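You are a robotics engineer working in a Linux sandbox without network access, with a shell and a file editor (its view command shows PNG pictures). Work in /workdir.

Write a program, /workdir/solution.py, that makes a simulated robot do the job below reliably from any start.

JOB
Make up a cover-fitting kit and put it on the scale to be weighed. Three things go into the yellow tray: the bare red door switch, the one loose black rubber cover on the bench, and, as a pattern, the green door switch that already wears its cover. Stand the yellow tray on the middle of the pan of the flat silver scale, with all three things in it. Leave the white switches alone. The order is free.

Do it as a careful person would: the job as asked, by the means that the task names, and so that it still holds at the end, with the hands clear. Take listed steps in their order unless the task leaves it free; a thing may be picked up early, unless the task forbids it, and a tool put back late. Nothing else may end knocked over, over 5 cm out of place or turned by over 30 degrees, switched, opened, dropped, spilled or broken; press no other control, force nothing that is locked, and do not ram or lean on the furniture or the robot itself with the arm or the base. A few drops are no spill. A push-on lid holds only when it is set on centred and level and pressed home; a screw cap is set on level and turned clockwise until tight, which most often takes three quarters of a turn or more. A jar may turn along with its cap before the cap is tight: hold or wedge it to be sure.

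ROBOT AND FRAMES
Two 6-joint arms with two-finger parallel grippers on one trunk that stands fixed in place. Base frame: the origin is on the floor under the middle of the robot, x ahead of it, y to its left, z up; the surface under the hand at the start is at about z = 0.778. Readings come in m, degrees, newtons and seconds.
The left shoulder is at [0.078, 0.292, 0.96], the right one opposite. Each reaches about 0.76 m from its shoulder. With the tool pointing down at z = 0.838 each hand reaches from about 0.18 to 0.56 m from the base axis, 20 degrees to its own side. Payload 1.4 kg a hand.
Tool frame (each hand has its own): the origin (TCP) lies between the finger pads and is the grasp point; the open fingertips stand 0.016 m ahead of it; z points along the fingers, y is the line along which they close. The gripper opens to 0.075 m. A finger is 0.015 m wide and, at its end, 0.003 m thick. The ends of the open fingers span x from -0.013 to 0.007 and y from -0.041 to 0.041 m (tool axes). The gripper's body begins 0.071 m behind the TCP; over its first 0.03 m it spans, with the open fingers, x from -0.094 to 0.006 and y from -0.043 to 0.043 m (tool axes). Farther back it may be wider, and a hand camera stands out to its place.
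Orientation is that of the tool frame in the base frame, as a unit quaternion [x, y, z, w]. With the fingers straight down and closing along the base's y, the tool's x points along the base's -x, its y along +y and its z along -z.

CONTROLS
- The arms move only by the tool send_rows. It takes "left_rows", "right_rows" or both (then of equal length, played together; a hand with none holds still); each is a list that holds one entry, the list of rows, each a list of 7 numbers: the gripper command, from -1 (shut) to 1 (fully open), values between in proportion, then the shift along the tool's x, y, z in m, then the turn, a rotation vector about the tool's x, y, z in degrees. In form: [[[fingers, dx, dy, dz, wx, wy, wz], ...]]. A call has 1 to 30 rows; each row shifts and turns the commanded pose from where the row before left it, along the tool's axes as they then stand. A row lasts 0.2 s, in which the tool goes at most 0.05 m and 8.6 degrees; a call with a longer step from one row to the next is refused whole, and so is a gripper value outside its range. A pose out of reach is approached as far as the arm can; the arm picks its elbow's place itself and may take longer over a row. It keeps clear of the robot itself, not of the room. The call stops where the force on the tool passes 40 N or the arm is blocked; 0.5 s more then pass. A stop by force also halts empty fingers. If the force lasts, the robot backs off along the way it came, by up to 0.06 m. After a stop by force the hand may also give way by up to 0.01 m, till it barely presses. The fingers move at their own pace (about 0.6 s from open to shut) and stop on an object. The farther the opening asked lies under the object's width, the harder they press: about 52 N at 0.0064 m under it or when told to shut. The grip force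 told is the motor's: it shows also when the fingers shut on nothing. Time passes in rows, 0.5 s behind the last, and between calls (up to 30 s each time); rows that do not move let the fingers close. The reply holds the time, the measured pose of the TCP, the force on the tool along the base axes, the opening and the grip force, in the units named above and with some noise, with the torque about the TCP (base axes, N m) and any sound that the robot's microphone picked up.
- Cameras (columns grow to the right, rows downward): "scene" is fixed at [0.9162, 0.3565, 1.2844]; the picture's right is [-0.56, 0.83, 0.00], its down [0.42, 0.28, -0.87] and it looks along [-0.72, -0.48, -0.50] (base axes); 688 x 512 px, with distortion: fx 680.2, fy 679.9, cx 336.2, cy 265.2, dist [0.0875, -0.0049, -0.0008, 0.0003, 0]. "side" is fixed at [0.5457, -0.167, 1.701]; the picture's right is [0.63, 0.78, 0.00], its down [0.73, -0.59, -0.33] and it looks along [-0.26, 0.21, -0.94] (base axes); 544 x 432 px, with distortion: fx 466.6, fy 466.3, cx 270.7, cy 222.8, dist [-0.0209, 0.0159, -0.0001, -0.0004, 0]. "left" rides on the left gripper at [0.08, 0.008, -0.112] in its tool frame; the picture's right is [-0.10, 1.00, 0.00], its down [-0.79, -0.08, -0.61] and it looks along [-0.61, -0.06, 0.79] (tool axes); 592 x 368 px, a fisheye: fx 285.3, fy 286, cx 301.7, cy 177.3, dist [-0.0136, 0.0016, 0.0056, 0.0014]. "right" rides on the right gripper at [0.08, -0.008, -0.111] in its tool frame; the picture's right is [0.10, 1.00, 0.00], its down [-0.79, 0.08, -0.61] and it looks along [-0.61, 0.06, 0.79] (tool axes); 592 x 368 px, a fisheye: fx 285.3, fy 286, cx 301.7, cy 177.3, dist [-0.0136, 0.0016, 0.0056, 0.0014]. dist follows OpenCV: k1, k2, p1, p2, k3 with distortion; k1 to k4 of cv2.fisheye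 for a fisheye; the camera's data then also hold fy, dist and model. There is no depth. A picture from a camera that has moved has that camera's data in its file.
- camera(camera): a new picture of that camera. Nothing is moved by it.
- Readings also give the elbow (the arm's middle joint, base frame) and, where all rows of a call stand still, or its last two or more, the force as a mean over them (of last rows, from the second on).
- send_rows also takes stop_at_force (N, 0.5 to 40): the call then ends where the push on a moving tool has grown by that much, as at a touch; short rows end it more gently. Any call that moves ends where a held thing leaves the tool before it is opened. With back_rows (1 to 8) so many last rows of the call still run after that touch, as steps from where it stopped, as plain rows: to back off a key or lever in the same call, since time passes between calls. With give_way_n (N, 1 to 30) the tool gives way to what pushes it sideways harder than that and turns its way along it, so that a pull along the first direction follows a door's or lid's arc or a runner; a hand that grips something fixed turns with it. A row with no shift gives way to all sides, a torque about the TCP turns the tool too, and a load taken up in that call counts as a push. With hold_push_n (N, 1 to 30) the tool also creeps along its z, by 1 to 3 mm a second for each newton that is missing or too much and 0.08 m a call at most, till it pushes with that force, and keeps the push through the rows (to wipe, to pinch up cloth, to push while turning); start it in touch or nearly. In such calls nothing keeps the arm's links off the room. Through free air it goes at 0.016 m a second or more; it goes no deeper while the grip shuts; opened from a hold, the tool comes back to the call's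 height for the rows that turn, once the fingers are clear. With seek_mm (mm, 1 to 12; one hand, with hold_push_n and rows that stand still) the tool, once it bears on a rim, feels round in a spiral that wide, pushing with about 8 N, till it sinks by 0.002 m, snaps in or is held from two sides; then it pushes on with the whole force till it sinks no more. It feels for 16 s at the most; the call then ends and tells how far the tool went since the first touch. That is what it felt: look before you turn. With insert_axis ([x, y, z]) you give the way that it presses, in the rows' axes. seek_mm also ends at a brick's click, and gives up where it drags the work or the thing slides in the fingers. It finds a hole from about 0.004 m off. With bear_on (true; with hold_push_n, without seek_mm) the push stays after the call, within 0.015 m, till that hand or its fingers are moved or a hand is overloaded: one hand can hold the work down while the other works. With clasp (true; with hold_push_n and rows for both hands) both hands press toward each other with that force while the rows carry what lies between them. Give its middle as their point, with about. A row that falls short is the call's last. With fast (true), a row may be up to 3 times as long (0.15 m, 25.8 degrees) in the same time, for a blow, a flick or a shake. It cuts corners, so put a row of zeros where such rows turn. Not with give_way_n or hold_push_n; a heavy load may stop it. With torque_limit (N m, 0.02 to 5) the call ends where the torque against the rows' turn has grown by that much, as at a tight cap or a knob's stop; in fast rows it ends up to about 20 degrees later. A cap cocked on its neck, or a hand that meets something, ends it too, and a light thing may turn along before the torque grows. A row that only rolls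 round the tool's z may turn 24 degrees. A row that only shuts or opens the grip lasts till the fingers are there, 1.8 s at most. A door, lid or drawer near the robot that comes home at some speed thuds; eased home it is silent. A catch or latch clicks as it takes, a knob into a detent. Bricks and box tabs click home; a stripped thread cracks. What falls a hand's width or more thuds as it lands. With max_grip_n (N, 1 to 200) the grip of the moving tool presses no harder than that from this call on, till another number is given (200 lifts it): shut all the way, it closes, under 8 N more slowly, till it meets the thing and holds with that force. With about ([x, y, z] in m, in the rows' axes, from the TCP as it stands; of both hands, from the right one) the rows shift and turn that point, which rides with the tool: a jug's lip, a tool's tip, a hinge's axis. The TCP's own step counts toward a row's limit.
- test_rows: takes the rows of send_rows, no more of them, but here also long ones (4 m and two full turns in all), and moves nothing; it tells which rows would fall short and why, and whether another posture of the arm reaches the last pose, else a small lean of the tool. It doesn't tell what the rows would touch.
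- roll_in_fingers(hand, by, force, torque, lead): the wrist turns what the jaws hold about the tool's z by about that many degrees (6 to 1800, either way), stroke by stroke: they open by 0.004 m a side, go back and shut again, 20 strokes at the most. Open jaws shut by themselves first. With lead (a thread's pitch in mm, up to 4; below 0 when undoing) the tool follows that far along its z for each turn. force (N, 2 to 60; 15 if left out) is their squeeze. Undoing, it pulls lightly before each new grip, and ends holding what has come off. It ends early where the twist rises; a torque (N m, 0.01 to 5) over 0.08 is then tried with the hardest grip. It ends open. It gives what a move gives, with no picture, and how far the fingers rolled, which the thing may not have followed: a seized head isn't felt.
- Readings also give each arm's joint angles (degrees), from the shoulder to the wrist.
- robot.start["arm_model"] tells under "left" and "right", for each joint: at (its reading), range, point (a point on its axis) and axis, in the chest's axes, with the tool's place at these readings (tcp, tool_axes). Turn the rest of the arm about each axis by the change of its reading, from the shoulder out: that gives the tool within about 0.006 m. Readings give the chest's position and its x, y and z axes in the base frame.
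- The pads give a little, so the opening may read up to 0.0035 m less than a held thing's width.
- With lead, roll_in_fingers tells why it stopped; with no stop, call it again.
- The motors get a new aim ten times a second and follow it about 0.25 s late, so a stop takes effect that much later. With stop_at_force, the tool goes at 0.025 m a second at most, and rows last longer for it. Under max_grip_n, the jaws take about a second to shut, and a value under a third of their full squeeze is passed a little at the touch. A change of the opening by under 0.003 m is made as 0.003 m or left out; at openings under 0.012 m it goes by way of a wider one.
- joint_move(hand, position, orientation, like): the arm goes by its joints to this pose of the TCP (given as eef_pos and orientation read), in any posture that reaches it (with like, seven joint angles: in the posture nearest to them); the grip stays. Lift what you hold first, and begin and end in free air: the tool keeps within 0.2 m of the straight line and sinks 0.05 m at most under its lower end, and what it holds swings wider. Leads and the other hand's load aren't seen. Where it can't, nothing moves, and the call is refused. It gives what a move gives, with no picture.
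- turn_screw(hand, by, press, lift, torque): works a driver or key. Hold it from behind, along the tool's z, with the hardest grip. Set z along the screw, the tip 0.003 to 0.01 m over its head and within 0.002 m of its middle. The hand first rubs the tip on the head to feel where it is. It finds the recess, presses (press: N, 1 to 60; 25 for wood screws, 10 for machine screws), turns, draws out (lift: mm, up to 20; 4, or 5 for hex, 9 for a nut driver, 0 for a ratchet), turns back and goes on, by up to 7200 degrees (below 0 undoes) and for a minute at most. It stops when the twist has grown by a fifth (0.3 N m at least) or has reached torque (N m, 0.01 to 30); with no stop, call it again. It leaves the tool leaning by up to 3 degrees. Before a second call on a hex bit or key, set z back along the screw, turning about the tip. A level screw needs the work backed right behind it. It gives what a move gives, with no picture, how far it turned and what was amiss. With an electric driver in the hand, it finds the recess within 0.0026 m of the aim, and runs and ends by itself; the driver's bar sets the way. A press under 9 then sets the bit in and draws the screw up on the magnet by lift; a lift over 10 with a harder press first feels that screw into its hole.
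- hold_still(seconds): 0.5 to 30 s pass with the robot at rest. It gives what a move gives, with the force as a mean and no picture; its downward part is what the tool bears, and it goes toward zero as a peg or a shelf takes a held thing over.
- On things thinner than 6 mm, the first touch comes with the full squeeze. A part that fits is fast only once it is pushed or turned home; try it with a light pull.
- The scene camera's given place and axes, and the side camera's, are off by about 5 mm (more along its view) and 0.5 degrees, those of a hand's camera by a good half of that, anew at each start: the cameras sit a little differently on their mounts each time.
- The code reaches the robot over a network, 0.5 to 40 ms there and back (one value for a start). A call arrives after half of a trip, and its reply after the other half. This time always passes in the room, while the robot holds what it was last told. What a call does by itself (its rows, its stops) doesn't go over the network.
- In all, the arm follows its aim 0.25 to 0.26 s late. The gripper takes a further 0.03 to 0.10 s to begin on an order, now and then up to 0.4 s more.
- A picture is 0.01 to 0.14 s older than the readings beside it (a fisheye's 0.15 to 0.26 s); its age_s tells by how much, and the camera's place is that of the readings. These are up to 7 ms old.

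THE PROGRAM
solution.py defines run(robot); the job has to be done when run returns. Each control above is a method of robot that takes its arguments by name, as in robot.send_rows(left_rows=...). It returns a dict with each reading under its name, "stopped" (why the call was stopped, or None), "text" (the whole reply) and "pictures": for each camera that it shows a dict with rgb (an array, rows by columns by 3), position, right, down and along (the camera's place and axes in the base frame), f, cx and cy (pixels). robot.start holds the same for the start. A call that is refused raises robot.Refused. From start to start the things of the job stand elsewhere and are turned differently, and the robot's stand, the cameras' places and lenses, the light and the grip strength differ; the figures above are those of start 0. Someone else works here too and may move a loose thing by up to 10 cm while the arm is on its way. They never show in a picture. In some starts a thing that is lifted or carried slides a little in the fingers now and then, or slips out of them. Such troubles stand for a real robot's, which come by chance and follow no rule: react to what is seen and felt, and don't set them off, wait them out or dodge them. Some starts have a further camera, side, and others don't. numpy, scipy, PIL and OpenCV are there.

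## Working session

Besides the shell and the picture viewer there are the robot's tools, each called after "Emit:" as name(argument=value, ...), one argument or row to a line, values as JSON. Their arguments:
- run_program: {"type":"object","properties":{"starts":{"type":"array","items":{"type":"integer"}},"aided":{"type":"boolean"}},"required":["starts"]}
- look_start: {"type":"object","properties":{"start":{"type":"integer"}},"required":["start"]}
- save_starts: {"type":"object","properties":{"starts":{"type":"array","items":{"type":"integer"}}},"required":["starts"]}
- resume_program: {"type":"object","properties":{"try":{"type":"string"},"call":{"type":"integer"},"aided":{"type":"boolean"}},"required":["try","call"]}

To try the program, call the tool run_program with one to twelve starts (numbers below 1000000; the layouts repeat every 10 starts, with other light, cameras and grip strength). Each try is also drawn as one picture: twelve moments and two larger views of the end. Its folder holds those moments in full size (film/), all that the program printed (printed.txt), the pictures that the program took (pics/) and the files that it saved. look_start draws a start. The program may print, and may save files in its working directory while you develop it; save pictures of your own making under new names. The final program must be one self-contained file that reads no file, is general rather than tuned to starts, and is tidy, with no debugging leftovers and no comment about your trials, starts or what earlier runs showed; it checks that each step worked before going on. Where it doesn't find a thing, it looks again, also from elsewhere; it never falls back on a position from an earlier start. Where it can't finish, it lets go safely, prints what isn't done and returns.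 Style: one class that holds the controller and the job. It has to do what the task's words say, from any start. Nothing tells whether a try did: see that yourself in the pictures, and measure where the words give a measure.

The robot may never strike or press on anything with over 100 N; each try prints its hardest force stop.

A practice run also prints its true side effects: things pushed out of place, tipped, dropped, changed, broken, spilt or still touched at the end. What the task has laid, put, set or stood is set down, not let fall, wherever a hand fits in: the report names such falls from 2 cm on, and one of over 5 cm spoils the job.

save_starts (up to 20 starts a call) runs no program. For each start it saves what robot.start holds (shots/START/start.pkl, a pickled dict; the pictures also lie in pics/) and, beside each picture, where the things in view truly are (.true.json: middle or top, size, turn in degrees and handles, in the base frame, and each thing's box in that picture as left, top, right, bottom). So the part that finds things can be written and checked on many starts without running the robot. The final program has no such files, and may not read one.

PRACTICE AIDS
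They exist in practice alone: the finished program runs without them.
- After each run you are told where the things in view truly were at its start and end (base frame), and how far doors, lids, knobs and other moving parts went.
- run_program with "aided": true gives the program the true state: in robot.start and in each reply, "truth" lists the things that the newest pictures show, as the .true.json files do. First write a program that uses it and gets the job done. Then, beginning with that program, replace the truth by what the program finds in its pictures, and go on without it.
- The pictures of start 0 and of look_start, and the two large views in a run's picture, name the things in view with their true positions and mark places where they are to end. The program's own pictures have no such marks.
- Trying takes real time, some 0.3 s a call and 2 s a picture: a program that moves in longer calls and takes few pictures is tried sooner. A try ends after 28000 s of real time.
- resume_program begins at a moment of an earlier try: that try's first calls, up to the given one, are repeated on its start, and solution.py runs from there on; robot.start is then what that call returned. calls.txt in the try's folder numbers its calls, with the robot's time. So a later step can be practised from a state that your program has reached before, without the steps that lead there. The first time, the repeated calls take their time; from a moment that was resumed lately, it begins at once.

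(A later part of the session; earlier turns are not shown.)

```bash
cd /workdir && cat solution.py | sed -n 420,900p
```

```text
        x, _, z = transform(self.forward(hand, angles)[0], HOUSING).T
        return angles, ((np.abs(error).max(1) < 2e-4) & ((x > TRUNK.front) | (z > TRUNK.top)).all(0)
                        & (elbow > 34) & (wrist < np.interp(elbow, (34, 80), (68, 81))))

    def joints(self, hand):
        return np.radians(np.array(self.reading[f"{hand}_joint angles"])[JOINTS])

    def read_pose(self, hand):
        return make_pose(self.reading[f"{hand}_eef_pos"],
                         Rotation.from_quat(self.reading[f"{hand}_orientation"]).as_matrix())

    def reached(self, hand, angles):
        """Where the tool truly is at these joint readings."""
        return self.arms[hand].base @ self.forward(hand, angles + self.arms[hand].offsets)[0]

    def true_pose(self, hand, angles, read):
        """A read pose of the tool, corrected for the arm's errors."""
        return self.reached(hand, angles) @ np.linalg.inv(self.forward(hand, angles)[0]) @ read

    def pose(self, hand):
        return self.true_pose(hand, self.joints(hand), self.read_pose(hand))

    # ------------------------------------------------------------------------ moving

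    def send(self, hand, steps, **options):
        """Plays steps of the tool (shift and turn); tells whether they ran to their end."""
        grip = float(np.clip(2 * self.arms[hand].opening / FULL_OPENING - 1, -1, 1))
        rows = [[grip, *map(float, step)] for step in steps]
        for first in range(0, len(rows), 30):
            self.reading = self.robot.send_rows(**{f"{hand}_rows": [rows[first:first + 30]]}, **options)
            if self.reading["stopped"]:
                return False
        return True

    def grip(self, hand, opening, **options):
        """Sets the fingers and waits for them."""
        self.arms[hand].opening = opening
        self.send(hand, np.zeros((4, 6)), **options)

    def way(self, hand, goal, count, straight):
        """Read poses that lead to the goal, by a straight line or by turning the joints evenly
        without sagging on the way."""
        start, now = self.pose(hand), self.joints(hand)
        end = self.inverse(hand, goal, now[None] if straight else None)[0]
        shares = np.linspace(0, 1, count + 1)[1:, None]
        angles = now + shares * (end - now)
        if straight:
            swing = turn_vector(start[:3, :3].T @ goal[:3, :3])
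            line = make_pose(start[:3, 3] + shares * (goal[:3, 3] - start[:3, 3]),
                             start[:3, :3] @ turn(shares * swing))
        else:
            line = self.reached(hand, angles)
            level = start[2, 3] + shares[:, 0] * (goal[2, 3] - start[2, 3])
            line = raised(line, np.maximum(level - line[:, 2, 3], 0))
        angles = self.inverse(hand, line, angles)[0]
        short, leaning = pose_gap(self.reached(hand, angles[-1]), goal)
        if short > 0.01 or leaning > 8:
            raise RuntimeError(f"the {hand} hand cannot reach where it has to go")
        return np.concatenate([self.read_pose(hand)[None], self.forward(hand, angles)[0]])

    def move(self, hand, goal, straight=True, stride=0.025, **options):
        """One pass toward the goal; tells whether nothing stopped it."""
        poses = self.way(hand, goal, 8, straight)
        lengths, angles = pose_gap(poses[:-1], poses[1:])
        count = max(1, int(np.ceil(8 * max(lengths.max() / stride, angles.max() / 6.5))))
        poses = self.way(hand, goal, count, straight)
        steps = np.linalg.inv(poses[:-1]) @ poses[1:]
        steps = np.c_[steps[:, :3, 3], np.degrees(turn_vector(steps[:, :3, :3]))]
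        return self.send(hand, np.vstack([steps, np.zeros(6)]), **options)

    def go(self, hand, goal, tolerance=0.012, straight=True, stride=0.025):
        """Moves to the goal and makes up for what the soft joints leave over."""
        distance = np.inf
        for _ in range(6):
            before = distance
            if not self.move(hand, goal, straight or distance < 0.05, stride):
                raise RuntimeError(f"the {hand} hand was stopped: {self.reading['stopped']}")
            distance, angle = pose_gap(self.pose(hand), goal)
            if distance < tolerance and angle < 400 * tolerance + 0.3 or distance > max(0.02, before - 0.003):
                break
        if distance > max(0.008, 2 * tolerance):
            raise RuntimeError(f"the {hand} hand did not get where it was sent")

    def lower(self, hand, goal, up=(0, 0, 1)):
        """Comes gently down onto a goal from the given direction, in stages that each make up for
        the error of the last; gives the height that is left where something is in the way."""
        def height(pose):
            return self.pose(hand)[2, 3] - pose[2, 3]

        for back in (0.055, 0.04, 0.026, 0.014, 0.005, 0.0):
            stage = make_pose(np.multiply(up, back)) @ goal
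            for _ in range(3):
                before = height(stage)
                if before < (0.005 if back else 0.002):
                    break
                self.move(hand, stage, stride=0.004, stop_at_force=TOUCH)
                if height(stage) > before - 0.0015 and self.reading[f"{hand}_ft_force"][2] > TOUCH / 4:
                    break
            if height(stage) > 0.005:
                break
        return height(goal)

    def rise(self, hand, height=0.1):
        """Draws the hand up until its fingertips are this far over the bench, straight up as far as
        the arm allows; tells whether nothing stopped it."""
        for _ in range(4):
            pose = self.pose(hand)
            missing = self.bench + height - transform(pose, hand_points(0))[:, 2].min()
            if missing < 0.008:
                break
            inward = (self.arms[hand].points[0] - pose[:3, 3]) * [1, 1, 0]
            ways = np.array(list(product(np.arange(0, 0.4, 0.03), (missing, min(missing, 0.03)))))
            goals = make_pose(ways[:, :1] * inward) @ raised(pose, ways[:, 1])
            reachable = self.inverse(hand, goals, np.tile(self.joints(hand), (len(goals), 1)))[1]
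            if not self.move(hand, goals[np.argmax(reachable)], stride=0.015):
                return False
        return True

    def park(self, hand):
        self.rise(hand)
        self.go(hand, make_pose((0.25, 0.36 * SIDES[hand], self.bench + 0.21), tool_rotation(0)),
                tolerance=0.03, straight=False, stride=0.04)

    def use(self, hand):
        """Gives this hand the bench to itself."""
        if self.active != hand:
            self.park("left" if hand == "right" else "right")
            self.active = hand

    # ------------------------------------------------------------------------ looking

    def photo(self, hand):
        picture = self.robot.camera(camera=hand)["pictures"][hand]
        view = SimpleNamespace(hand=hand, picture=picture, angles=self.joints(hand),
                               read=self.read_pose(hand), opening=self.reading[f"{hand}_opening"],
                               error=np.eye(4))
        return self.develop(view)

    def develop(self, view):
        """Works out where a picture was taken from and which colours it shows."""
        arm = self.arms[view.hand]
        view.camera = self.true_pose(view.hand, view.angles, view.read) @ arm.mount @ view.error
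        view.clear = clear_pixels(view.picture, arm.mount, view.opening, 3)
        view.colours = colour_maps(view.picture["rgb"], arm.white)
        view.tray_rays = tray_edge_rays(view)
        return view

    def look_at(self, hand, xy, yaw, distance, tilt=-15, sideways=0):
        """A picture of a spot on the bench, as steeply from above as the arm can manage from the
        given tilt on; None if there is no such place."""
        options = np.array(list(product(np.arange(tilt, 45, 4), (0.7, 0.8, 0.9, 1, 1.1, 1.2))))
        rotations = tool_rotation(yaw, options[:, 0], sideways)
        sight = np.array([-0.39, 0, 0.92])   # passes the fingers, high in the picture
        back = self.arms[hand].mount[:3, 3] + distance * options[:, 1:] * sight
        poses = make_pose(np.r_[xy, self.bench] - np.einsum("nij,nj->ni", rotations, back), rotations)
        lowest = transform(poses, hand_points(FULL_OPENING))[..., 2].min(1)
        usable = self.inverse(hand, poses)[1] & (lowest > self.bench + 0.09) & (poses[:, 0, 3] > 0.21)
        if not usable.any():
            return None
        self.use(hand)
        self.rise(hand)
        cost = options[:, 0] + 60 * np.abs(1 - options[:, 1])
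        self.go(hand, poses[np.argmin(np.where(usable, cost, np.inf))], 0.03, straight=False, stride=0.04)
        return self.photo(hand)

    def tour(self, hand, stops):
        """Pictures from stops: (x and y from the middle, yaw, distance, tilt, sideways tilt), as
        for the left hand."""
        side = SIDES[hand]
        views = [self.look_at(hand, MIDDLE + (x, side * y), side * yaw, distance, tilt, side * sideways)
                 for x, y, yaw, distance, tilt, sideways in stops]
        return [view for view in views if view]

    # ------------------------------------------------------------------------ calibration

    def finger_marks(self, hand, views):
        """The fingertips and the fingers' outer corners: tool points, their pixels, and which
        pixel coordinates tell something."""
        picture, mount = views[0].picture, self.arms[hand].mount
        backlit = np.percentile([view.picture["rgb"].max(2) for view in views], 75, axis=0)
        backlit = np.pad(backlit, 60, mode="edge").astype(np.uint8)
        points, pixels, told = [], [], []
        for side, is_tip in product((-1, 1), (True, False)):
            y, z = (0.0025, 0.016) if is_tip else (0.026, -0.062)
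            point = np.array([FINGER_FRONT, side * (views[0].opening / 2 + y), z])
            pixel, centre = project(picture, mount, np.array([point, point * [1, 0, 1]]))
            outward = (0, -1) if is_tip else (np.sign(pixel[0] - centre[0]), 0)
            left, top = np.round(pixel).astype(int) - 30
            window = cv2.resize(backlit[top + 60:top + 120, left + 60:left + 120], None, fx=4, fy=4)
            dark = cv2.threshold(window, 0, 1, cv2.THRESH_BINARY_INV | cv2.THRESH_OTSU)[1]
            _, labels, stats, _ = cv2.connectedComponentsWithStats(dark)
            finger = np.argwhere(labels == 1 + np.argmax(stats[1:, cv2.CC_STAT_AREA]))[:, ::-1]
            end = finger[finger @ outward >= (finger @ outward).max() - 3].mean(0)
            points.append(point)
            pixels.append((end + 0.5) / 4 - 0.5 + (left, top))
            told.append((True, is_tip))
        return np.array(points), np.array(pixels), np.array(told)

    def match_features(self, views):
        """Rays to the same spots of the room in pairs of views: both indices and both rays."""
        sift, matcher, found, matches = cv2.SIFT_create(contrastThreshold=0.02), cv2.BFMatcher(), [], []
        for view in views:
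            mask = clear_pixels(view.picture, self.arms[view.hand].mount, view.opening, 14)
            keys, descriptors = sift.detectAndCompute(
                cv2.cvtColor(view.picture["rgb"], cv2.COLOR_RGB2GRAY), np.uint8(mask))
            pixels = np.array([key.pt for key in keys]).reshape(-1, 2) - 0.25
            found.append((pixel_rays(view.picture, pixels), descriptors))
        for (i, (rays_a, a)), (j, (rays_b, b)) in combinations(enumerate(found), 2):
            if min(len(rays_a), len(rays_b)) < 2:
                continue
            back = [m.trainIdx for m in matcher.match(b, a)]
            pairs = [m for m, second in matcher.knnMatch(a, b, k=2)
                     if m.distance < 0.75 * second.distance and back[m.trainIdx] == m.queryIdx]
            matches += [(i, j, rays_a[m.queryIdx], rays_b[m.trainIdx])
                        for m in sorted(pairs, key=lambda m: m.distance)[:50]]
        return [np.array(column) for column in zip(*matches)]

    def bench_white(self, views):
        """The colour of the pale bench top in one camera."""
        grid = area_grid()[::4, ::4] + (0, 0, self.bench)
        colours = np.vstack([
            sample(view.picture["rgb"], pixels)[sample(view.clear, pixels) > 0.99].astype(float)
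            for view in views for pixels in [project(view.picture, view.camera, grid)]])
        pale = colours[np.ptp(colours, axis=1) < 0.25 * colours.max(1)]
        level = pale.sum(1)
        return np.median(pale[(level >= np.percentile(level, 45)) & (level <= np.percentile(level, 85))], 0)

    def calibrate(self, views):
        """Finds the errors of the arms' joints, bases and cameras, and a small one of each view's
        own, with which all views agree about the room, the fingers and the tray. Tells whether
        they do."""
        own = {hand: [k for k, view in enumerate(views) if view.hand == hand] for hand in SIDES}
        angles, reads = np.array([v.angles for v in views]), np.array([v.read for v in views])
        marks = {hand: self.finger_marks(hand, [views[k] for k in own[hand]]) for hand in SIDES}
        first, second, rays_a, rays_b = self.match_features(views)
        # The unknowns come in rows of six: each arm's offsets, base and mount, the tray, the views.
        sigma = np.array([[0.015, 0.025, 0.025, 0.05, 0.05, 0.07], [0.004] * 3 + [0.006] * 3,
                          [0.004] * 3 + [0.003] * 3] * 2 + [[1, 1, 0.0005, 0.008, 0.008, 1]]
                         + [[0.001] * 3 + [0.003] * 3] * len(views))

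        def apply(x):
            rows = np.r_[x, np.zeros(sigma.size - len(x))].reshape(-1, 6)
            poses, cameras = make_pose(rows[:, :3], turn(rows[:, 3:])), np.empty_like(reads)
            for k, (hand, arm) in enumerate(self.arms.items()):
                shoulder = make_pose(arm.points[0])
                arm.offsets, arm.mount = rows[3 * k], arm.given_mount @ poses[3 * k + 2]
                arm.base = shoulder @ poses[3 * k + 1] @ np.linalg.inv(shoulder)
                cameras[own[hand]] = self.true_pose(hand, angles[own[hand]], reads[own[hand]]) @ arm.mount
            return cameras @ poses[7:], poses[6], poses[7:]

        def misfits(x, owners, rays):
            cameras, tray, _ = apply(x)
            a = np.einsum("nij,nj->ni", cameras[first, :3, :3], rays_a)
            b = np.einsum("nij,nj->ni", cameras[second, :3, :3], rays_b)
            base = cameras[first, :3, 3] - cameras[second, :3, 3]
            normal_a, normal_b = np.cross(base, a), np.cross(base, b)
            room = 1000 * (normal_a * b).sum(1) / np.sqrt((normal_a ** 2 + normal_b ** 2).sum(1) + 1e-8)
            fingers = [(project(views[own[hand][0]].picture, self.arms[hand].mount, points) - pixels)[told]
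                       for hand, (points, pixels, told) in marks.items()]
            outline = tray_misfit(tray, cameras[owners, :3, 3],
                                  np.einsum("nij,nj->ni", cameras[owners, :3, :3], rays))
            return np.concatenate([room, *fingers, outline])

        def solve(x, scales, seen=()):
            owners = np.array([k for k in seen for _ in views[k].tray_rays[::3]], int)
            rays = np.vstack([np.zeros((0, 3))] + [views[k].tray_rays[::3] for k in seen])
            weights = np.r_[np.full(len(first), 0.1 if len(x) > 42 else len(views) / len(first)),
                            np.ones(12), np.full(len(owners), 0.1)]
            expected = np.where(np.arange(len(x)) // 6 == 6, x, 0)
            x = robust_fit(lambda x: misfits(x, owners, rays), x, sigma.flat[:len(x)], scales, weights, expected)
            for view, error in zip(views, apply(x)[2]):
                view.error = error
                self.develop(view)
            return x, np.mean(np.abs(misfits(x, owners, rays)[:len(first)]) < 4)

        x, _ = solve(np.zeros(42), (100, 60, 30, 15, 8, 6))
        for hand, arm in self.arms.items():
            arm.white = self.bench_white([views[k] for k in own[hand]])
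        x, agreeing = solve(np.r_[x, np.zeros(6 * len(views))], (8, 5, 3, 3, 3))
        tray, seen = None, []
        for start in range(0, len(views) - 2, 3):   # the tray may have been moved on the way
            pose = self.fit_tray(views[start:start + 4])
            if pose is not None and lean(pose) < 4:
                agree = [k for k, view in enumerate(views) if self.tray_share(pose, [view], 15) > 0.6]
                if len(agree) > len(seen):
                    tray, seen = pose, agree
        if len(seen) >= 3:
            if abs(tray[2, 3] - self.bench) > 0.015:
                self.bench = tray[2, 3]
            x[36:42] = *tray[:2, 3], self.bench + 0.001, 0, 0, heading(tray)
            x, agreeing = solve(x, (20, 10, 5, 3, 3), seen)
        return agreeing > 0.35

    # ------------------------------------------------------------------------ finding things

    @staticmethod
    def tray_rays(views):
        return (np.vstack([np.tile(v.camera[:3, 3], (len(v.tray_rays), 1)) for v in views]),
                np.vstack([v.tray_rays @ v.camera[:3, :3].T for v in views]))

    def tray_share(self, tray, views, limit=12):
        """The share of the outline seen in these views that a tray at this pose accounts for."""
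        origins, rays = self.tray_rays(views)
        return np.mean(np.abs(tray_misfit(tray, origins, rays)) < limit) if len(rays) > 20 else 0.0

    def fit_tray(self, views, guess=None, loose=False):
        """The tray's pose from its outline, or None. It is taken to stand level, on the bench or on
        the scale or as high as the guess, unless the outline says otherwise or it is loose in a hand."""
        origins, rays = self.tray_rays(views)
        if len(rays) < 30:
            return None
        every = slice(None, None, 1 + len(rays) // 500)
        origins, rays = origins[every], rays[every]

        def refine(start, sigma, scales):
            def moved(x):
                return make_pose(start[:3, 3] + x[:3], turn(x[3:]) @ start[:3, :3])
            return moved(robust_fit(lambda x: tray_misfit(moved(x), origins, rays), np.zeros(6), sigma,
                                    scales, min(0.02, 3 / len(rays))))

        hits = origins + rays * ((self.bench + 0.03 - origins[:, 2]) / rays[:, 2])[:, None]
        x, y = np.percentile(hits[:, :2], (5, 95), axis=0).mean(0)
        starts = [upright(x, y, self.bench + z, yaw)
                  for yaw, z in product(np.radians([0, 45, 90, 135]), (0, SCALE.height))]
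        for starts in ([guess], starts)[guess is None:2 - loose]:
            fits = [refine(start, (0.1, 0.1, 1e-3, 1e-3, 1e-3, 1), (200, 100, 50, 25, 15, 10)) for start in starts]
            tray = max(fits, key=lambda pose: self.tray_share(pose, views))
            for give in (0.003, 0.02)[loose:]:
                fit = refine(tray, (0.05, 0.05, give, 4 * give, 4 * give, 0.3), (60, 30, 15, 10, 6, 5, 5, 5))
                if self.tray_share(fit, views) > (0.65 if give < 0.01 else 0.5):
                    return fit
        return None

    def visible(self, view, points):
        """Pixels of a grid of points, and how far neither the hand nor the tray hides each."""
        pixels = project(view.picture, view.camera, points)
        clear = sample(view.clear, pixels)
        if self.tray is not None:
            near = footprint_distance(points, self.tray, TRAY) < 0.12
            rays = points[near] - view.camera[:3, 3]
            low = np.clip(points[near][:, 2].mean() - self.tray[2, 3], 0.012, 0.03) if near.any() else 0
            distances = wall_distances(self.tray, view.camera[:3, 3],
                                       rays / np.linalg.norm(rays, axis=-1, keepdims=True), low)[0]
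            clear[near] *= (distances.min(-1) > 0.002) | (distances.max(-1) < -0.004)
        return pixels, clear

    def find_scale(self, views):
        """The scale's pose from the edges of its top, x away from its button, or None."""
        grid = area_grid() + (0, 0, self.bench + SCALE.height)
        edges, cover = np.zeros(grid.shape[:2] + (2,), np.float32), np.zeros(grid.shape[:2], np.float32)
        for view in views:
            pixels, clear = self.visible(view, grid)
            clear *= sample(view.colours["yellow"], pixels) < 0.1
            clear = cv2.erode(clear, np.ones((3, 3)))
            top = cv2.GaussianBlur(np.log(sample(view.picture["rgb"], pixels) + np.float32(20)), (0, 0), 0.7)
            along_x, along_y = np.gradient(top, axis=(0, 1))
            doubled = np.stack([(along_x ** 2 - along_y ** 2).sum(-1), 2 * (along_x * along_y).sum(-1)], -1)
            edges += doubled * (clear / (np.hypot(doubled[..., 0], doubled[..., 1]) + 0.006))[..., None]
            cover += clear
        layers = np.dstack([edges / np.maximum(cover, 1)[..., None], np.minimum(cover, 1)])

        def cells(x, y, yaw, points):
            return ((points @ turn([0, 0, yaw])[:2, :2].T + (x, y) - grid[0, 0, :2]) / CELL)[..., ::-1]

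        def across(values, yaw):
            return values[..., 0] * np.cos(2 * yaw) + values[..., 1] * np.sin(2 * yaw)

        def merit(strengths, shares):
            """All four sides have to show; a side that is mostly hidden counts as a faint one."""
            return np.prod((np.maximum(strengths, 0) + 0.03) / (np.asarray(shares) + 0.12), 0) ** 0.25

        straight = np.linspace(-1, 1, 40)[:, None] * (SCALE.half - SCALE.corner)
        sides = np.array([straight * (0, 1) + (sign * SCALE.half[0], 0) for sign in (-1, 1)]
                         + [straight * (1, 0) + (0, sign * SCALE.half[1]) for sign in (-1, 1)])

        def cost(x):
            values = sample(layers, cells(*x, sides)).mean(1)
            return -merit(across(values, x[2]) * (1, 1, -1, -1), values[:, 2])

        wide, guesses = cv2.GaussianBlur(layers, (0, 0), 1.0), []
        square = np.stack(np.meshgrid(*[np.arange(-0.45, 0.45, 2 * CELL)] * 2, indexing="ij"), -1)
        steps, lengths = np.round(SCALE.half / (2 * CELL)).astype(int), np.int32((SCALE.half - SCALE.corner) / CELL)
        for yaw in np.radians(np.arange(0, 180, 3)):
            turned = sample(wide, cells(*MIDDLE, yaw, square))
            ends, flanks = cv2.blur(turned, (lengths[1], 1)), cv2.blur(turned, (1, lengths[0]))
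            values = np.array([np.roll(ends, steps[0], 0), np.roll(ends, -steps[0], 0),
                               np.roll(flanks, steps[1], 1), np.roll(flanks, -steps[1], 1)])
            merits = merit(across(values, yaw) * np.reshape([1, 1, -1, -1], (4, 1, 1)), values[..., 2])
            best = np.unravel_index(np.argmax(merits), merits.shape)
            guesses.append((merits[best], *(MIDDLE + turn([0, 0, yaw])[:2, :2] @ square[best]), yaw))
        fits = [minimize(cost, x, method="Nelder-Mead", options={
            "initial_simplex": np.vstack([x, x + np.diag([0.003, 0.003, 0.03])]), "xatol": 2e-4, "fatol": 1e-3})
            for x in np.array(sorted(guesses)[-5:])[:, 1:]]
        best = min(fits, key=lambda fit: fit.fun)
        x, y, yaw = best.x
        ways = [upright(x, y, self.bench, yaw + flip) for flip in (0, np.pi)]
        return self.find_button(views, ways) if -best.fun > 0.3 else None

    def find_button(self, views, guesses):
        """Of some guesses at the scale's pose, the one near which its dark button shows best, shifted
        to fit the button; None if it shows near none."""
        offsets = (np.indices((61, 61, 1))[..., 0].transpose(1, 2, 0) - (30, 30, 0)) * 0.001
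        best, darkest = None, 0.07
        for guess in guesses:
            grid, darkness, cover = transform(guess, offsets + np.r_[SCALE.button, SCALE.height]), 0, 0
            for view in views:
                pixels, clear = self.visible(view, grid)
                light = np.log(sample(view.picture["rgb"], pixels).mean(-1) + 20)
                sight = view.camera[:3, 3] - grid[30, 30]
                clear = cv2.erode(clear, np.ones((23, 23))) * (sight[2] / np.linalg.norm(sight)) ** 12   # steep is best
                darkness = darkness + clear * (cv2.blur(light, (29, 29)) - cv2.GaussianBlur(light, (0, 0), 5))
                cover = cover + clear
            darkness = (darkness / (cover + 0.03))[14:-14, 14:-14]
            cell = np.unravel_index(np.argmax(darkness), darkness.shape)
            if darkness[cell] > darkest and 0 < min(cell) and max(cell) < len(darkness) - 1:
                best, darkest = guess @ make_pose(offsets[14:-14, 14:-14][cell]), darkness[cell]
        return best

    def support(self, points):
        """Height of what a small thing at each of these places lies on."""
        heights = np.full(points.shape[:-1], self.bench)
        if self.scale is not None:
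            heights[footprint_distance(points, self.scale, SCALE) < 0] += SCALE.height
        if self.tray is not None:
            heights[footprint_distance(points, self.tray, TRAY) < 0] = self.tray[2, 3] + TRAY.floor
        return heights

    def blobs(self, views, colour):
        """Places on the bench where the views agree on a patch of this colour, of about a small
        thing's size."""
        grid = area_grid()
        grid[..., 2] = self.support(grid) + 0.008
        votes = off_bench = cover = 0
        for view in views:
            pixels, clear = self.visible(view, grid)
            votes, cover = votes + clear * sample(view.colours[colour], pixels), cover + clear
            off_bench = off_bench + clear * sample(view.colours["black"] + view.colours["green"], pixels)
        mask = np.uint8(votes > np.maximum(0.55 * cover, 0.7))
        for operation in (cv2.MORPH_CLOSE, cv2.MORPH_OPEN):
            mask = cv2.morphologyEx(mask, operation, np.ones((3, 3)))
        count, labels = cv2.connectedComponents(mask)
        places = []
        for patch in (np.uint8(labels == label) for label in range(1, count)):
            around = cv2.dilate(patch, np.ones((25, 25))) > cv2.dilate(patch, np.ones((9, 9)))
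            if not 60e-6 < patch.sum() * CELL ** 2 < 4500e-6 or off_bench[around].sum() > 0.5 * cover[around].sum():
                continue
            cells = np.argwhere(patch)
            centres = [cells.mean(0)]
            if np.ptp(cells @ np.linalg.svd(cells - centres[0], False)[2][0]) * CELL > 0.056 \
                    or len(cells) * CELL ** 2 > 1400e-6:   # may be two things side by side
                centres += list(cv2.kmeans(np.float32(cells), 2, None, (cv2.TERM_CRITERIA_MAX_ITER, 20, 0),
                                           3, cv2.KMEANS_PP_CENTERS)[2])
            places += [grid[tuple(np.round(centre).astype(int))] for centre in centres]
        return places

    def close_up(self, view, place, colours):
        """A square cut from a view, as if the camera had been aimed at the place."""
        size, pitch = 112, 0.0008
        origin = view.camera[:3, 3]
        distance = np.linalg.norm(place - origin)
        along = (place - origin) / distance
        right = np.cross(along, view.camera[:3, 1])
        right /= np.linalg.norm(right)
        axes = np.array([right, np.cross(along, right), along])
        offsets = (np.indices((size, size))[::-1].transpose(1, 2, 0) - (size - 1) / 2) * pitch
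        pixels, clear = self.visible(view, place + offsets @ axes[:2])
        inner = slice(size // 4, -size // 4)
        return SimpleNamespace(origin=origin, axes=axes, focal=distance / pitch, size=size, clear=clear,
                               worth=clear[inner, inner].mean() ** 4 * -along[2] / distance,
                               colours={c: sample(view.colours[c], pixels) for c in colours})

    def close_ups(self, views, place, colours):
        """The few that show a place best."""
        cuts = sorted((self.close_up(view, place, colours) for view in views), key=lambda cut: -cut.worth)
        return [cut for cut in cuts[:4] if cut.worth > 0.25 * cuts[0].worth]

    @staticmethod
    def draw(cut, parts, pose):
        """For each colour, where the parts of a thing at this pose show in a close-up."""
        colours = list(cut.colours)
        labels = np.zeros((cut.size, cut.size), np.uint8)
```

```bash
cd /workdir && cat solution.py | sed -n 900,1433p
```

```text
        labels = np.zeros((cut.size, cut.size), np.uint8)
        rotation, shift = cut.axes @ pose[:3, :3], cut.axes @ (pose[:3, 3] - cut.origin)
        for colour, points in parts if rotation[:, 2] @ shift < 0 else parts[::-1]:
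            local = points @ rotation.T + shift
            pixels = np.int32(16 * (cut.focal * local[:, :2] / local[:, 2:] + (cut.size - 1) / 2))
            cv2.fillConvexPoly(labels, cv2.convexHull(pixels), colours.index(colour) + 1 if colour else 0, shift=4)
        return {colour: (labels == k + 1).astype(np.float32) for k, colour in enumerate(colours)}

    def fit_thing(self, model, views, place, before=None):
        """The resting pose near a place that best explains the views, and how well (0 to 1). Low
        poses are favoured, and so is the way it lay before."""
        colours = sorted({colour for colour, _ in model.parts if colour})
        cuts = self.close_ups(views, place, colours)
        if not cuts:
            return None, 0.0
        floor = float(self.support(place))
        for cut in cuts:
            cut.gains = {c: cut.clear * (cut.colours[c] + sum(cut.colours.values()) - 1) for c in colours}

        def resting(rest, x):
            rotation = turn([0, 0, x[2]]) @ rest
            position = np.r_[x[:2] - (rotation @ model.centre)[:2], floor - (model.points @ rotation[2]).min()]
            return make_pose(position, rotation)

        def favour(pose):
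            same = before is not None and pose_gap(pose, before)[1] < 25
            return 1 + 0.1 * same - 8 * (pose[2, 3] + pose[2, :3] @ model.balance - floor)

        def rough(rest, yaw):
            pose = resting(rest, np.r_[place[:2], yaw])
            return favour(pose) * sum(
                sum(cv2.matchTemplate(cut.gains[c], drawn[10:-10, 10:-10], cv2.TM_CCORR)
                    for c, drawn in self.draw(cut, model.parts, pose).items()).max() for cut in cuts)

        def cost(x, rest):
            pose = resting(rest, x)
            stray = 1e5 * max(0.0, np.hypot(*(x[:2] - place[:2])) - 0.018)
            return stray - sum(np.vdot(cut.gains[c], drawn) for cut in cuts
                               for c, drawn in self.draw(cut, model.parts, pose).items())

        guesses = sorted(product(model.rests, np.radians(np.arange(0, 360, 15))), key=lambda g: -rough(*g))
        fits = []
        for rest, yaw in guesses[:6]:
            x = np.r_[place[:2], yaw]
            fit = minimize(cost, x, args=(rest,), method="Nelder-Mead", options={
                "initial_simplex": np.vstack([x, x + np.diag([0.004, 0.004, 0.15])]), "maxfev": 90})
            fits.append((fit.fun * favour(resting(rest, fit.x)), resting(rest, fit.x)))
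        pose = min(fits, key=lambda fit: fit[0])[1]
        overlap, shown = np.zeros((2, 2)), np.zeros(2)
        for cut in cuts:
            masks = self.draw(cut, model.parts, pose)
            whole = sum(masks.values())
            around = cv2.dilate(whole, np.ones((13, 13))) * cut.clear
            shown += [(whole * cut.clear).sum(), whole.sum()]
            for k, pair in enumerate([(whole, np.minimum(sum(cut.colours.values()), 1)),
                                      (masks[model.colour], cut.colours[model.colour])]):
                overlap[k] += [(np.minimum(*pair) * around).sum(), (np.maximum(*pair) * around).sum()]
        outline, main = overlap[:, 0] / (overlap[:, 1] + 1)
        return pose, min(outline, main + 0.15) * min(1, 1.6 * shown[0] / (shown[1] + 1))

    def is_worn(self, views, cover):
        """Whether a cover at this pose sits on the green switch, or has a white one showing behind it."""
        for place in self.blobs(views, "green"):
            if np.hypot(*(place[:2] - cover[:2, 3])) < 0.04:
                pose, match = self.fit_thing(MODELS["green switch"], views, place)
                if match > 0.5 and pose_gap(pose @ make_pose((0, 0, 0.017)), cover)[0] < 0.016:
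                    return True
        votes = []
        for cut in self.close_ups(views, cover[:3, 3], ("black", "pale")):
            beside = cv2.dilate(self.draw(cut, MODELS["rubber cover"].parts, cover)["black"], np.ones((9, 9))) > 0
            rim = cv2.erode(cut.clear, np.ones((5, 5)), borderValue=0) < 0.5
            labels = cv2.connectedComponents(np.uint8(cut.colours["pale"] > 0.5))[1]
            patches = set(labels[beside]) - set(labels[rim]) - {0}
            votes.append(any((labels == patch).sum() > 60 for patch in patches))
        return 2 * sum(votes) >= len(votes)

    def find(self, name, views, within=np.inf):
        """The pose of a small thing in these views, anywhere or within a distance of where it was
        last seen; None if it isn't there."""
        model, before, found = MODELS[name], self.things.get(name), []
        for place in self.blobs(views, model.colour):
            if before is None or np.hypot(*(place[:2] - before[:2, 3])) < within:
                pose, match = self.fit_thing(model, views, place, before)
                unmoved = match > 0.5 and before is not None and pose_gap(pose, before)[0] < 0.012
                if unmoved or match > 0.63:
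                    found.append((match - 0.1 * (name == "rubber cover" and lean(pose) > 45), unmoved, pose))
        for _, unmoved, pose in sorted(found, key=lambda fit: -fit[0]):
            if unmoved or name != "rubber cover" or not self.is_worn(views, pose):
                return pose
        return None

    # ------------------------------------------------------------------------ keeping track

    def in_tray(self, name):
        pose = self.things.get(name)
        if pose is None or self.tray is None:
            return False
        inside = footprint_distance(transform(pose, MODELS[name].points), self.tray, TRAY) < 0.003
        return inside.mean() > 0.9

    def pan(self):
        return self.scale @ make_pose((SCALE.pan, 0, SCALE.height))

    def tray_on_pan(self, within=CENTRED):
        if self.tray is None or self.scale is None:
            return False
        off = self.tray[:3, 3] - self.pan()[:3, 3]
        return np.hypot(*off[:2]) < within and abs(off[2]) < 0.008 and lean(self.tray) < 4

    def set_tray(self, pose):
        """Notes the tray's pose, and gives how far it lies from the last one. What is in it moves along."""
        if self.tray is None:
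            self.tray = pose
            return np.inf
        if pose[:3, 0] @ self.tray[:3, 0] < 0:
            pose = pose @ upright(0, 0, 0, np.pi)
        for name in filter(self.in_tray, MODELS):
            self.things[name] = pose @ np.linalg.inv(self.tray) @ self.things[name]
        corners = block(-TRAY.half[0], TRAY.half[0], TRAY.half[1], 0, TRAY.height)
        moved = np.linalg.norm((transform(pose, corners) - transform(self.tray, corners))[:, :2], axis=1).max()
        self.tray = pose
        return moved

    def take_stock(self, views, names, within=np.inf):
        """Updates the tray, the scale and the named things from new views."""
        tray = None
        for recent in (views[-4:], views, views[:4]):
            tray = self.fit_tray(recent, self.tray) if tray is None and recent else tray
        if tray is None:
            self.tray = None
        else:
            self.set_tray(tray)
        scale = None if self.scale is None else self.find_button(views, [self.scale])
        scale = self.find_scale(views) if scale is None else scale
        self.scale = self.scale if scale is None else scale
        for name in names:
            self.things[name] = self.find(name, views, within)

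    def survey(self, stops, calibrate=False):
        """Looks over the whole bench with both hands."""
        views = [view for hand in SIDES for view in self.tour(hand, stops)]
        if calibrate and not self.calibrate(views):
            views += [view for hand in SIDES for view in self.tour(hand, WIDE_SURVEY)]
            if not self.calibrate(views):
                raise RuntimeError("the hand cameras' views do not agree")
        self.take_stock(views, [name for name in MODELS if not self.in_tray(name)])
        ours = [pose[:2, 3] for pose in self.things.values() if pose is not None]
        self.clutter = [place for place in self.blobs(views, "black")
                        if all(np.hypot(*(place[:2] - xy)) > 0.03 for xy in ours)]

    def inspect(self):
        """Looks into the tray from several sides, and ends with the hand drawn well back."""
        xy = (self.pan() if self.tray is None else self.tray)[:2, 3]
        hand = "left" if xy[1] > 0 else "right"
        radial = np.degrees(np.arctan2(*(xy - self.arms[hand].points[0, :2])[::-1]))
        for _ in range(3):
            views = [self.look_at(hand, xy + (ahead, 0), radial + swing, distance, tilt)
                     for ahead, swing, distance, tilt in INSPECTION]
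            views = [view for view in views if view]
            if not views:
                raise RuntimeError("the tray cannot be looked at")
            tray = self.fit_tray(views, self.tray)
            if tray is not None and all(self.tray_share(tray, [view], 20) > 0.6 for view in (views[0], views[-1])):
                break   # otherwise it was moved between the views
        self.take_stock(views, list(filter(self.in_tray, MODELS)), within=0.2)

    # ------------------------------------------------------------------------ planning

    def clearance(self, points, floor, without=()):
        """How far each set of points keeps from all that stands up from a floor of this height."""
        solids = [(upright(*place[:2], self.bench, 0), CLUTTER) for place in self.clutter]
        solids += [footprint(transform(pose, MODELS[name].points)) for name, pose in self.things.items()
                   if pose is not None and name not in without]
        solids += [(pose, shape) for name, pose, shape in (("scale", self.scale, SCALE), ("tray", self.tray, TRAY))
                   if pose is not None and name not in without]
        gaps = np.full(points.shape[:-2], 0.03)
        bounds = points[..., :2].reshape(-1, 2).T
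        middle, spread = (bounds.max(1) + bounds.min(1)) / 2, np.hypot(*np.ptp(bounds, axis=1)) / 2
        for pose, shape in solids:
            if pose[2, 3] + shape.height > floor + 0.004 and footprint_distance(middle, pose, shape) < spread:
                beside = footprint_distance(points, pose, shape)
                if shape is TRAY:
                    beside = np.abs(beside + 0.002) - 0.002
                above = (points - pose[:3, 3]) @ pose[:3, 2] - shape.height
                gaps = np.minimum(gaps, np.maximum(beside, above).min(-1))
        return gaps

    def strain(self, hand, poses, lift, back=0.0):
        """The drawback of stretching the arm to each pose, also when lifted or drawn back from
        there; infinite where that is out of reach."""
        angles, fine = self.inverse(hand, poses)
        elbow = angles[:, 2]
        for others in (raised(poses, lift), drawn_back(poses, back)):
            more, also_fine = self.inverse(hand, others, angles)
            fine, elbow = fine & also_fine, np.minimum(elbow, more[:, 2])
        return np.where(fine, 3 * ramp(np.degrees(elbow), 55, 30) ** 2, np.inf)

    def distrust(self, hand, poses):
        """The drawback of grasps like ones that have failed more than once."""
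        gaps = [pose_gap(poses, grasp.pose) for grasp in self.failed if grasp.hand == hand]
        return 4 * np.maximum(sum((distance < 0.03) & (angle < 20) for distance, angle in gaps) - 1, 0)

    @staticmethod
    def crowding(gaps, wanted=0.012):
        """The drawback of passing this close to something."""
        return np.where(gaps > 0.001, 10 * (1 - np.minimum(gaps / wanted, 1)) ** 2, np.inf)

    def grasps(self, name, hands):
        """Ways to take a small thing, the best first: the tool's pose, and the thing's in the tool."""
        model, pose, found = MODELS[name], self.things[name], []
        floor = float(self.support(transform(pose, model.balance[None])[0]))
        options = np.array(list(product((0, 180), (-12, 0, 12), range(-20, 41, 5))))
        for (axis, point, width, drawback), spare in product(model.grips, (0.026, 0.012)):
            line, opening = pose[:3, axis], min(FULL_OPENING, width + spare)
            if abs(line[2]) > 0.5:
                continue
            rotations = tool_rotation(np.degrees(np.arctan2(-line[0], line[1])) + options[:, 0] + options[:, 1],
                                      options[:, 2])
            poses = make_pose(transform(pose, np.array([point])) - rotations @ PAD, rotations)
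            deeper = np.minimum(transform(poses, hand_points(opening))[..., 2].min(1) - floor, 0.006)
            poses[:, :3, 3] -= rotations[:, :, 2] * (deeper / rotations[:, 2, 2])[:, None]
            swept = np.vstack([hand_points(opening), hand_points(opening) - (0, 0, 0.03), hand_points(width)])
            costs = (drawback + 100 * (0.026 - spare) + np.abs(options[:, 1]) / 8 + ((options[:, 2] - 5) / 18) ** 2
                     + self.crowding(self.clearance(transform(poses, swept), floor, [name])))
            for hand in hands:
                totals = costs + self.strain(hand, poses, 0.04, 0.075) + self.distrust(hand, poses)
                found += [SimpleNamespace(hand=hand, pose=tool, held=np.linalg.inv(tool) @ pose,
                                          opening=opening, width=width, cost=cost)
                          for tool, cost in zip(poses, totals) if cost < np.inf]
        return sorted(found, key=lambda grasp: grasp.cost)

    def slots(self, name):
        """Places on the tray's floor, and for each how much of the room for other things it wastes."""
        slots = transform(self.tray, np.array(list(product(
            np.linspace(-0.06, 0.06, 17), np.linspace(-0.036, 0.036, 9), [TRAY.floor]))))
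        others = [other for other in MODELS if other != name]
        free = -footprint_distance(slots, self.tray, TRAY)
        for other in filter(self.in_tray, others):
            free = np.minimum(free, footprint_distance(slots, *footprint(
                transform(self.things[other], MODELS[other].points))))
        left = np.clip(np.linalg.norm(slots[:, None] - slots, axis=-1) - 0.024, 0, np.maximum(free, 0))
        room = np.mean(left ** 4, axis=1) ** 0.25 * (not all(map(self.in_tray, others)))
        return slots[free > 0.015], 400 * (room.max() - room[free > 0.015])

    def placing(self, name, grasp):
        """Where the hand lets go of a thing that it holds like this, and the drawback of that."""
        thing, (slots, waste) = transform(grasp.held, MODELS[name].outline), self.slots(name)
        points = np.vstack([hand_points(min(FULL_OPENING, grasp.width + 0.012)), thing])
        options = np.array(list(product(range(0, 360, 15), (-10, 0, 10))))
        squared = heading(self.tray) - np.arctan2(grasp.pose[1, 1], grasp.pose[0, 1])
        rotations = (turn(np.outer(squared + np.radians(options[:, 0]), [0, 0, 1])) @ grasp.pose[:3, :3]
                     @ turn(np.outer(np.radians(options[:, 1]), [0, 1, 0])))
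        heights = rotations[:, 2] @ points.T
        poses = make_pose(slots[:, None] - rotations @ (thing.min(0) + thing.max(0)) / 2, rotations)
        poses[..., 2, 3] = slots[:, 2:] - heights.min(1) + 0.0045
        poses = poses.reshape(-1, 4, 4)
        low = (heights - heights.min(1, keepdims=True)).min(0) < TRAY.height + 0.012
        gaps = self.clearance(transform(poses, points[low]), self.tray[2, 3] + TRAY.floor, [name])
        costs = ((np.abs(options[:, 1]) / 10 + 3 * (rotations[:, 2, 2] > -0.76) + waste[:, None]).ravel()
                 + self.crowding(gaps, 0.009) + self.crowding(gaps, 0.03) * (0.05 if waste.any() else 0.3))
        order = np.argsort(costs)[:np.isfinite(costs).sum()]
        best, lowest = None, np.inf
        for first in range(0, len(order), 150):
            batch = order[first:first + 150]
            if costs[batch[0]] > lowest - 0.5:
                break
            totals = costs[batch] + self.strain(grasp.hand, poses[batch], 0.055)
            if totals.min() < lowest:
                best, lowest = poses[batch[np.argmin(totals)]], totals.min()
        return best, lowest

    def plan_fetch(self, name, hands):
        """The best way to take a small thing with which it can also be set down in the tray."""
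        best, lowest, tried = None, np.inf, []
        for grasp in self.grasps(name, hands):
            if grasp.cost > lowest - 1.5:
                break
            alike = [other for other in tried if other.width == grasp.width]
            if len(alike) < (16 if best is None else 6) and all(
                    grasp.hand != other.hand or pose_gap(grasp.pose, other.pose)[1] > 14 for other in alike):
                tried.append(grasp)
                cost = grasp.cost + self.placing(name, grasp)[1]
                if cost < lowest:
                    best, lowest = grasp, cost
        return best

    def plan_tray(self, hands):
        """The best way to pinch a wall of the tray with which it can also be stood on the pan."""
        options = np.array(list(product(range(0, 360, 90), (0, 180), (-0.025, 0, 0.025), range(-10, 31, 5))))
        walls = make_pose(rotation=turn(np.outer(np.radians(options[:, 0]), [0, 0, 1])))
        rotations = tool_rotation(options[:, 1], options[:, 3])
        spots = np.c_[options[:, 2], np.where(options[:, 0] % 180, *TRAY.half) - 0.0015,
                      np.full(len(options), TRAY.height - 0.016)]
        grips = walls @ make_pose(spots - rotations @ PAD, rotations)
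        poses, opening, found = self.tray @ grips, 0.03, []
        costs = (60 * np.abs(options[:, 2]) + np.abs(options[:, 3]) / 15
                 + self.crowding(self.clearance(transform(poses, hand_points(opening)), self.bench, ["tray"])))
        for hand in hands:
            taking = costs + self.strain(hand, poses, SCALE.height + HOVER, 0.07) + self.distrust(hand, poses)
            fine = np.flatnonzero(taking < np.inf)
            for end, skew in product((90, -90), (0, -12, 12, -24, 24) if len(fine) else ()):
                goal = self.pan() @ upright(0, 0, 0, np.radians(end + skew))
                totals = (taking[fine] + self.strain(hand, goal @ grips[fine], HOVER + 0.01)
                          + abs(skew) / 8 + pose_gap(goal, self.tray)[1] / 60)
                found += [SimpleNamespace(hand=hand, pose=poses[k], held=np.linalg.inv(grips[k]),
                                          opening=opening, goal=goal, cost=cost)
                          for k, cost in zip(fine, totals) if cost < np.inf]
        return min(found, key=lambda grasp: grasp.cost, default=None)

    # ------------------------------------------------------------------------ handling

    def approach(self, what, plan, look_again):
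        """Brings the open fingers round a thing in stages, looking at it anew at each. plan gives a
        grasp for some hands; look_again gives the thing's pose in a view and how far it has moved."""
        hands = list(SIDES)
        for _ in range(4):
            self.grasp = grasp = plan(hands) or plan(list(SIDES))
            if grasp is None:
                raise RuntimeError(f"there is no way to take the {what}")
            hand, hands = grasp.hand, [grasp.hand]
            self.use(hand)
            self.arms[hand].opening = FULL_OPENING
            distance, angle = pose_gap(self.pose(hand), drawn_back(grasp.pose, 0.07))
            if distance > 0.03 or angle > 20:
                self.rise(hand)
                self.go(hand, self.lifted(hand, drawn_back(grasp.pose, 0.07)), straight=False)
            for back, opening in ((0.07, FULL_OPENING), (0.037, grasp.opening)):
                self.arms[hand].opening = opening
                self.go(hand, drawn_back(grasp.pose, back), 0.0045, stride=0.014)
                view = self.photo(hand)
                seen, moved = look_again(view)
                grasp.pose = seen @ np.linalg.inv(grasp.held)
                if moved > 0.008:
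                    break
            else:
                if not self.descend(grasp, view):
                    raise RuntimeError(f"the fingers met something on their way down to the {what}")
                return grasp
        raise RuntimeError(f"the {what} does not stay in one place")

    def descend(self, grasp, view):
        """The last stage, down to a thing that was seen in this view; tells whether it got there."""
        hand, up = grasp.hand, -grasp.pose[:3, 2]
        left = self.lower(hand, grasp.pose, up)
        if 0.0028 < left < 0.009:   # the bench is nearer than reckoned, and so is the thing that lies on it
            sight = view.camera[:3, 3] - grasp.pose[:3, 3]
            grasp.pose = make_pose(sight * left / sight[2]) @ grasp.pose
            self.go(hand, drawn_back(grasp.pose, 0.02), 0.006, stride=0.014)
            left = self.lower(hand, grasp.pose, up)
        return left < 0.004

    def shut(self, grasp, force):
        """Closes the fingers, and works out how the thing then lies in them; tells whether they hold it."""
        hand = grasp.hand
        pressing = self.reading[f"{hand}_ft_force"][2]
        if pressing > 2.5:   # fingertips that bear on the bench skid while they close
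            self.move(hand, raised(self.pose(hand), min(0.01, GIVE * (pressing - 1))))
        self.loaded = True
        self.grip(hand, 0, max_grip_n=force)
        off = np.linalg.inv(self.pose(hand)) @ grasp.pose
        off[1, 3] = 0        # along their own line the fingers centre it
        grasp.held = off @ grasp.held
        return self.holds(hand)

    def lifted(self, hand, pose):
        """A pose at travelling height, as nearly over this one as the hand can get."""
        high = raised(pose, max(0.0, self.bench + CARRY_HEIGHT - transform(pose, hand_points(0))[:, 2].min()))
        inward = (self.arms[hand].points[0] - pose[:3, 3]) * [1, 1, 0]
        options = make_pose(np.outer(np.arange(0, 0.3, 0.01), inward)) @ high
        return options[np.argmax(self.inverse(hand, options)[1])]

    def release(self, hand):
        """Opens the fingers just enough and draws the hand up."""
        self.grip(hand, min(FULL_OPENING, self.reading[f"{hand}_opening"] + 0.014))
        self.grasp, self.loaded = None, False
        self.rise(hand)
        self.arms[hand].opening = FULL_OPENING

    def look_at_tray(self, view):
        """Refits the standing tray in one view; gives its pose and how far it has moved."""
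        tray = self.fit_tray([view], self.tray)
        if tray is None:
            raise RuntimeError("the tray is not where it was")
        moved = self.set_tray(tray)
        return self.tray, moved

    def move_tray(self):
        def follow():
            """The tray's pose in the hand, from a new picture."""
            expected = self.pose(hand) @ held
            seen = self.fit_tray([self.photo(hand)], expected, loose=True)
            if seen is None or seen[2, 3] < expected[2, 3] - 0.022:
                raise RuntimeError("the tray is not in the hand")
            self.set_tray(seen)
            return np.linalg.inv(self.pose(hand)) @ self.tray

        grasp = self.approach("tray", self.plan_tray, self.look_at_tray)
        if not self.shut(grasp, FIRM_GRIP):
            raise RuntimeError("the fingers missed the tray's wall")
        hand, held, over = grasp.hand, grasp.held, raised(grasp.goal, HOVER)
        lift = max(grasp.goal[2, 3], self.tray[2, 3]) + HOVER - self.tray[2, 3]
        self.go(hand, raised(grasp.pose, lift), 0.006, stride=0.012)
        held = follow()
        self.go(hand, upright(*self.tray[:2, 3], over[2, 3], heading(self.tray)) @ np.linalg.inv(held), 0.006)
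        for _ in range(3):
            self.go(hand, over @ np.linalg.inv(held), 0.003)
            held = follow()
            if pose_gap(self.tray, over)[0] < 0.004:
                break
        left = self.lower(hand, raised(grasp.goal, -0.002) @ np.linalg.inv(held))
        self.set_tray(self.pose(hand) @ held)
        if left > 0.015:
            raise RuntimeError("the tray did not get down to the pan")
        self.release(hand)

    def fetch(self, name):
        def look_again(view):
            before, points = self.things[name], MODELS[name].points
            seen = self.find(name, [view], 0.035)
            if seen is None and self.visible(view, transform(before, points)[None])[1].mean() < 0.7:
                return before, 0.0   # it is hidden from here, so the earlier views have to do
            self.things[name] = seen = self.find(name, [view], 0.15) if seen is None else seen
            if seen is None:
                raise RuntimeError(f"the {name} is not where it was")
            return seen, np.linalg.norm(transform(seen, points) - transform(before, points), axis=1).max()

        grasp = self.approach(name, lambda hands: self.plan_fetch(name, hands), look_again)
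        hand, self.things[name] = grasp.hand, None
        if not (self.shut(grasp, SOFT_GRIP) and self.rise(hand, CARRY_HEIGHT) and self.holds(hand)):
            raise RuntimeError(f"the {name} did not come up with the fingers")
        grasp.width = max(grasp.width, self.reading[f"{hand}_opening"] + 0.002)
        for _ in range(4):
            goal = self.placing(name, grasp)[0]
            if goal is None:
                raise RuntimeError(f"there is no room for the {name} in the tray")
            self.go(hand, self.lifted(hand, goal), 0.005, straight=False)
            before = self.tray
            moved = self.look_at_tray(self.photo(hand))[1]
            if moved < 0.008:
                break
        goal = upright(*(self.tray - before)[:2, 3], 0, 0) @ goal
        self.go(hand, raised(goal, 0.054), 0.004, stride=0.012)
        left = self.lower(hand, goal)
        if left > 0.015 or not self.holds(hand):
            raise RuntimeError(f"the {name} did not get down to the tray's floor")
        self.things[name] = self.pose(hand) @ grasp.held
        self.release(hand)

    def holds(self, hand):
        """Whether the shut fingers have something between them."""
        return self.reading[f"{hand}_opening"] > 0.001

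    def let_go(self):
        """Puts back whatever is in the hand and draws the hand clear."""
        hand, grasp = self.active, self.grasp
        if self.loaded and self.holds(hand):
            try:
                self.rise(hand, CARRY_HEIGHT)
                self.go(hand, self.lifted(hand, grasp.pose), straight=False)
                self.lower(hand, grasp.pose)
            except self.troubles as error:
                print(f"While putting back: {error}.")
                pose = self.pose(hand)
                self.lower(hand, raised(pose, grasp.pose[2, 3] - pose[2, 3]))
        if self.loaded:
            self.release(hand)
        elif hand is not None:
            self.rise(hand)
        self.grasp = None

    # ------------------------------------------------------------------------ the job

    def undone(self):
        return ["tray"] * (not self.tray_on_pan()) + [name for name in MODELS if not self.in_tray(name)]

    def step(self, part):
        """Tries one part of the job, after looking for whatever it needs that is lost."""
        def lost():
            return self.tray is None or (self.scale if part == "tray" else self.things.get(part)) is None

        for stops in (SURVEY, WIDE_SURVEY):
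            if lost():
                self.survey(stops)
        if lost():
            raise RuntimeError("not everything for it was found")
        if part == "tray" and not self.tray_on_pan():
            self.move_tray()
        elif part != "tray" and not self.in_tray(part):
            self.fetch(part)
        self.inspect()
        if part == "tray" and self.tray_on_pan() and not self.tray_on_pan(CENTRED / 2):
            self.move_tray()
            self.inspect()

    def work(self):
        self.survey(SURVEY, calibrate=True)
        attempts = dict.fromkeys(["tray", *MODELS], 0)
        failures = attempts.copy()
        while parts := [part for part in self.undone() if attempts[part] < 8]:
            part = min(parts, key=lambda part: failures[part] // 3)
            attempts[part] += 1
            try:
                self.step(part)
            except self.troubles as error:
                print(f"Setback with the {part}: {error}.")
                failures[part] += 1
                if self.grasp is not None:
                    self.failed.append(self.grasp)
                self.let_go()
                self.survey(SURVEY)
                if not self.undone():
                    self.inspect()

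    def run(self):
        def attempt(action, *arguments):
            try:
                action(*arguments)
            except self.troubles as error:
                print(f"Stopped: {error}.")

        attempt(self.work)
        attempt(self.let_go)
        if not self.undone():
            print("The tray stands on the middle of the pan with all three things in it.")
            return
        for hand in SIDES:
            attempt(self.park, hand)
        for part in self.undone():
            print("Not done: the tray is not on the middle of the pan." if part == "tray"
                  else f"Not done: the {part} is not in the tray.")


def run(robot):
    KitJob(robot).run()
```

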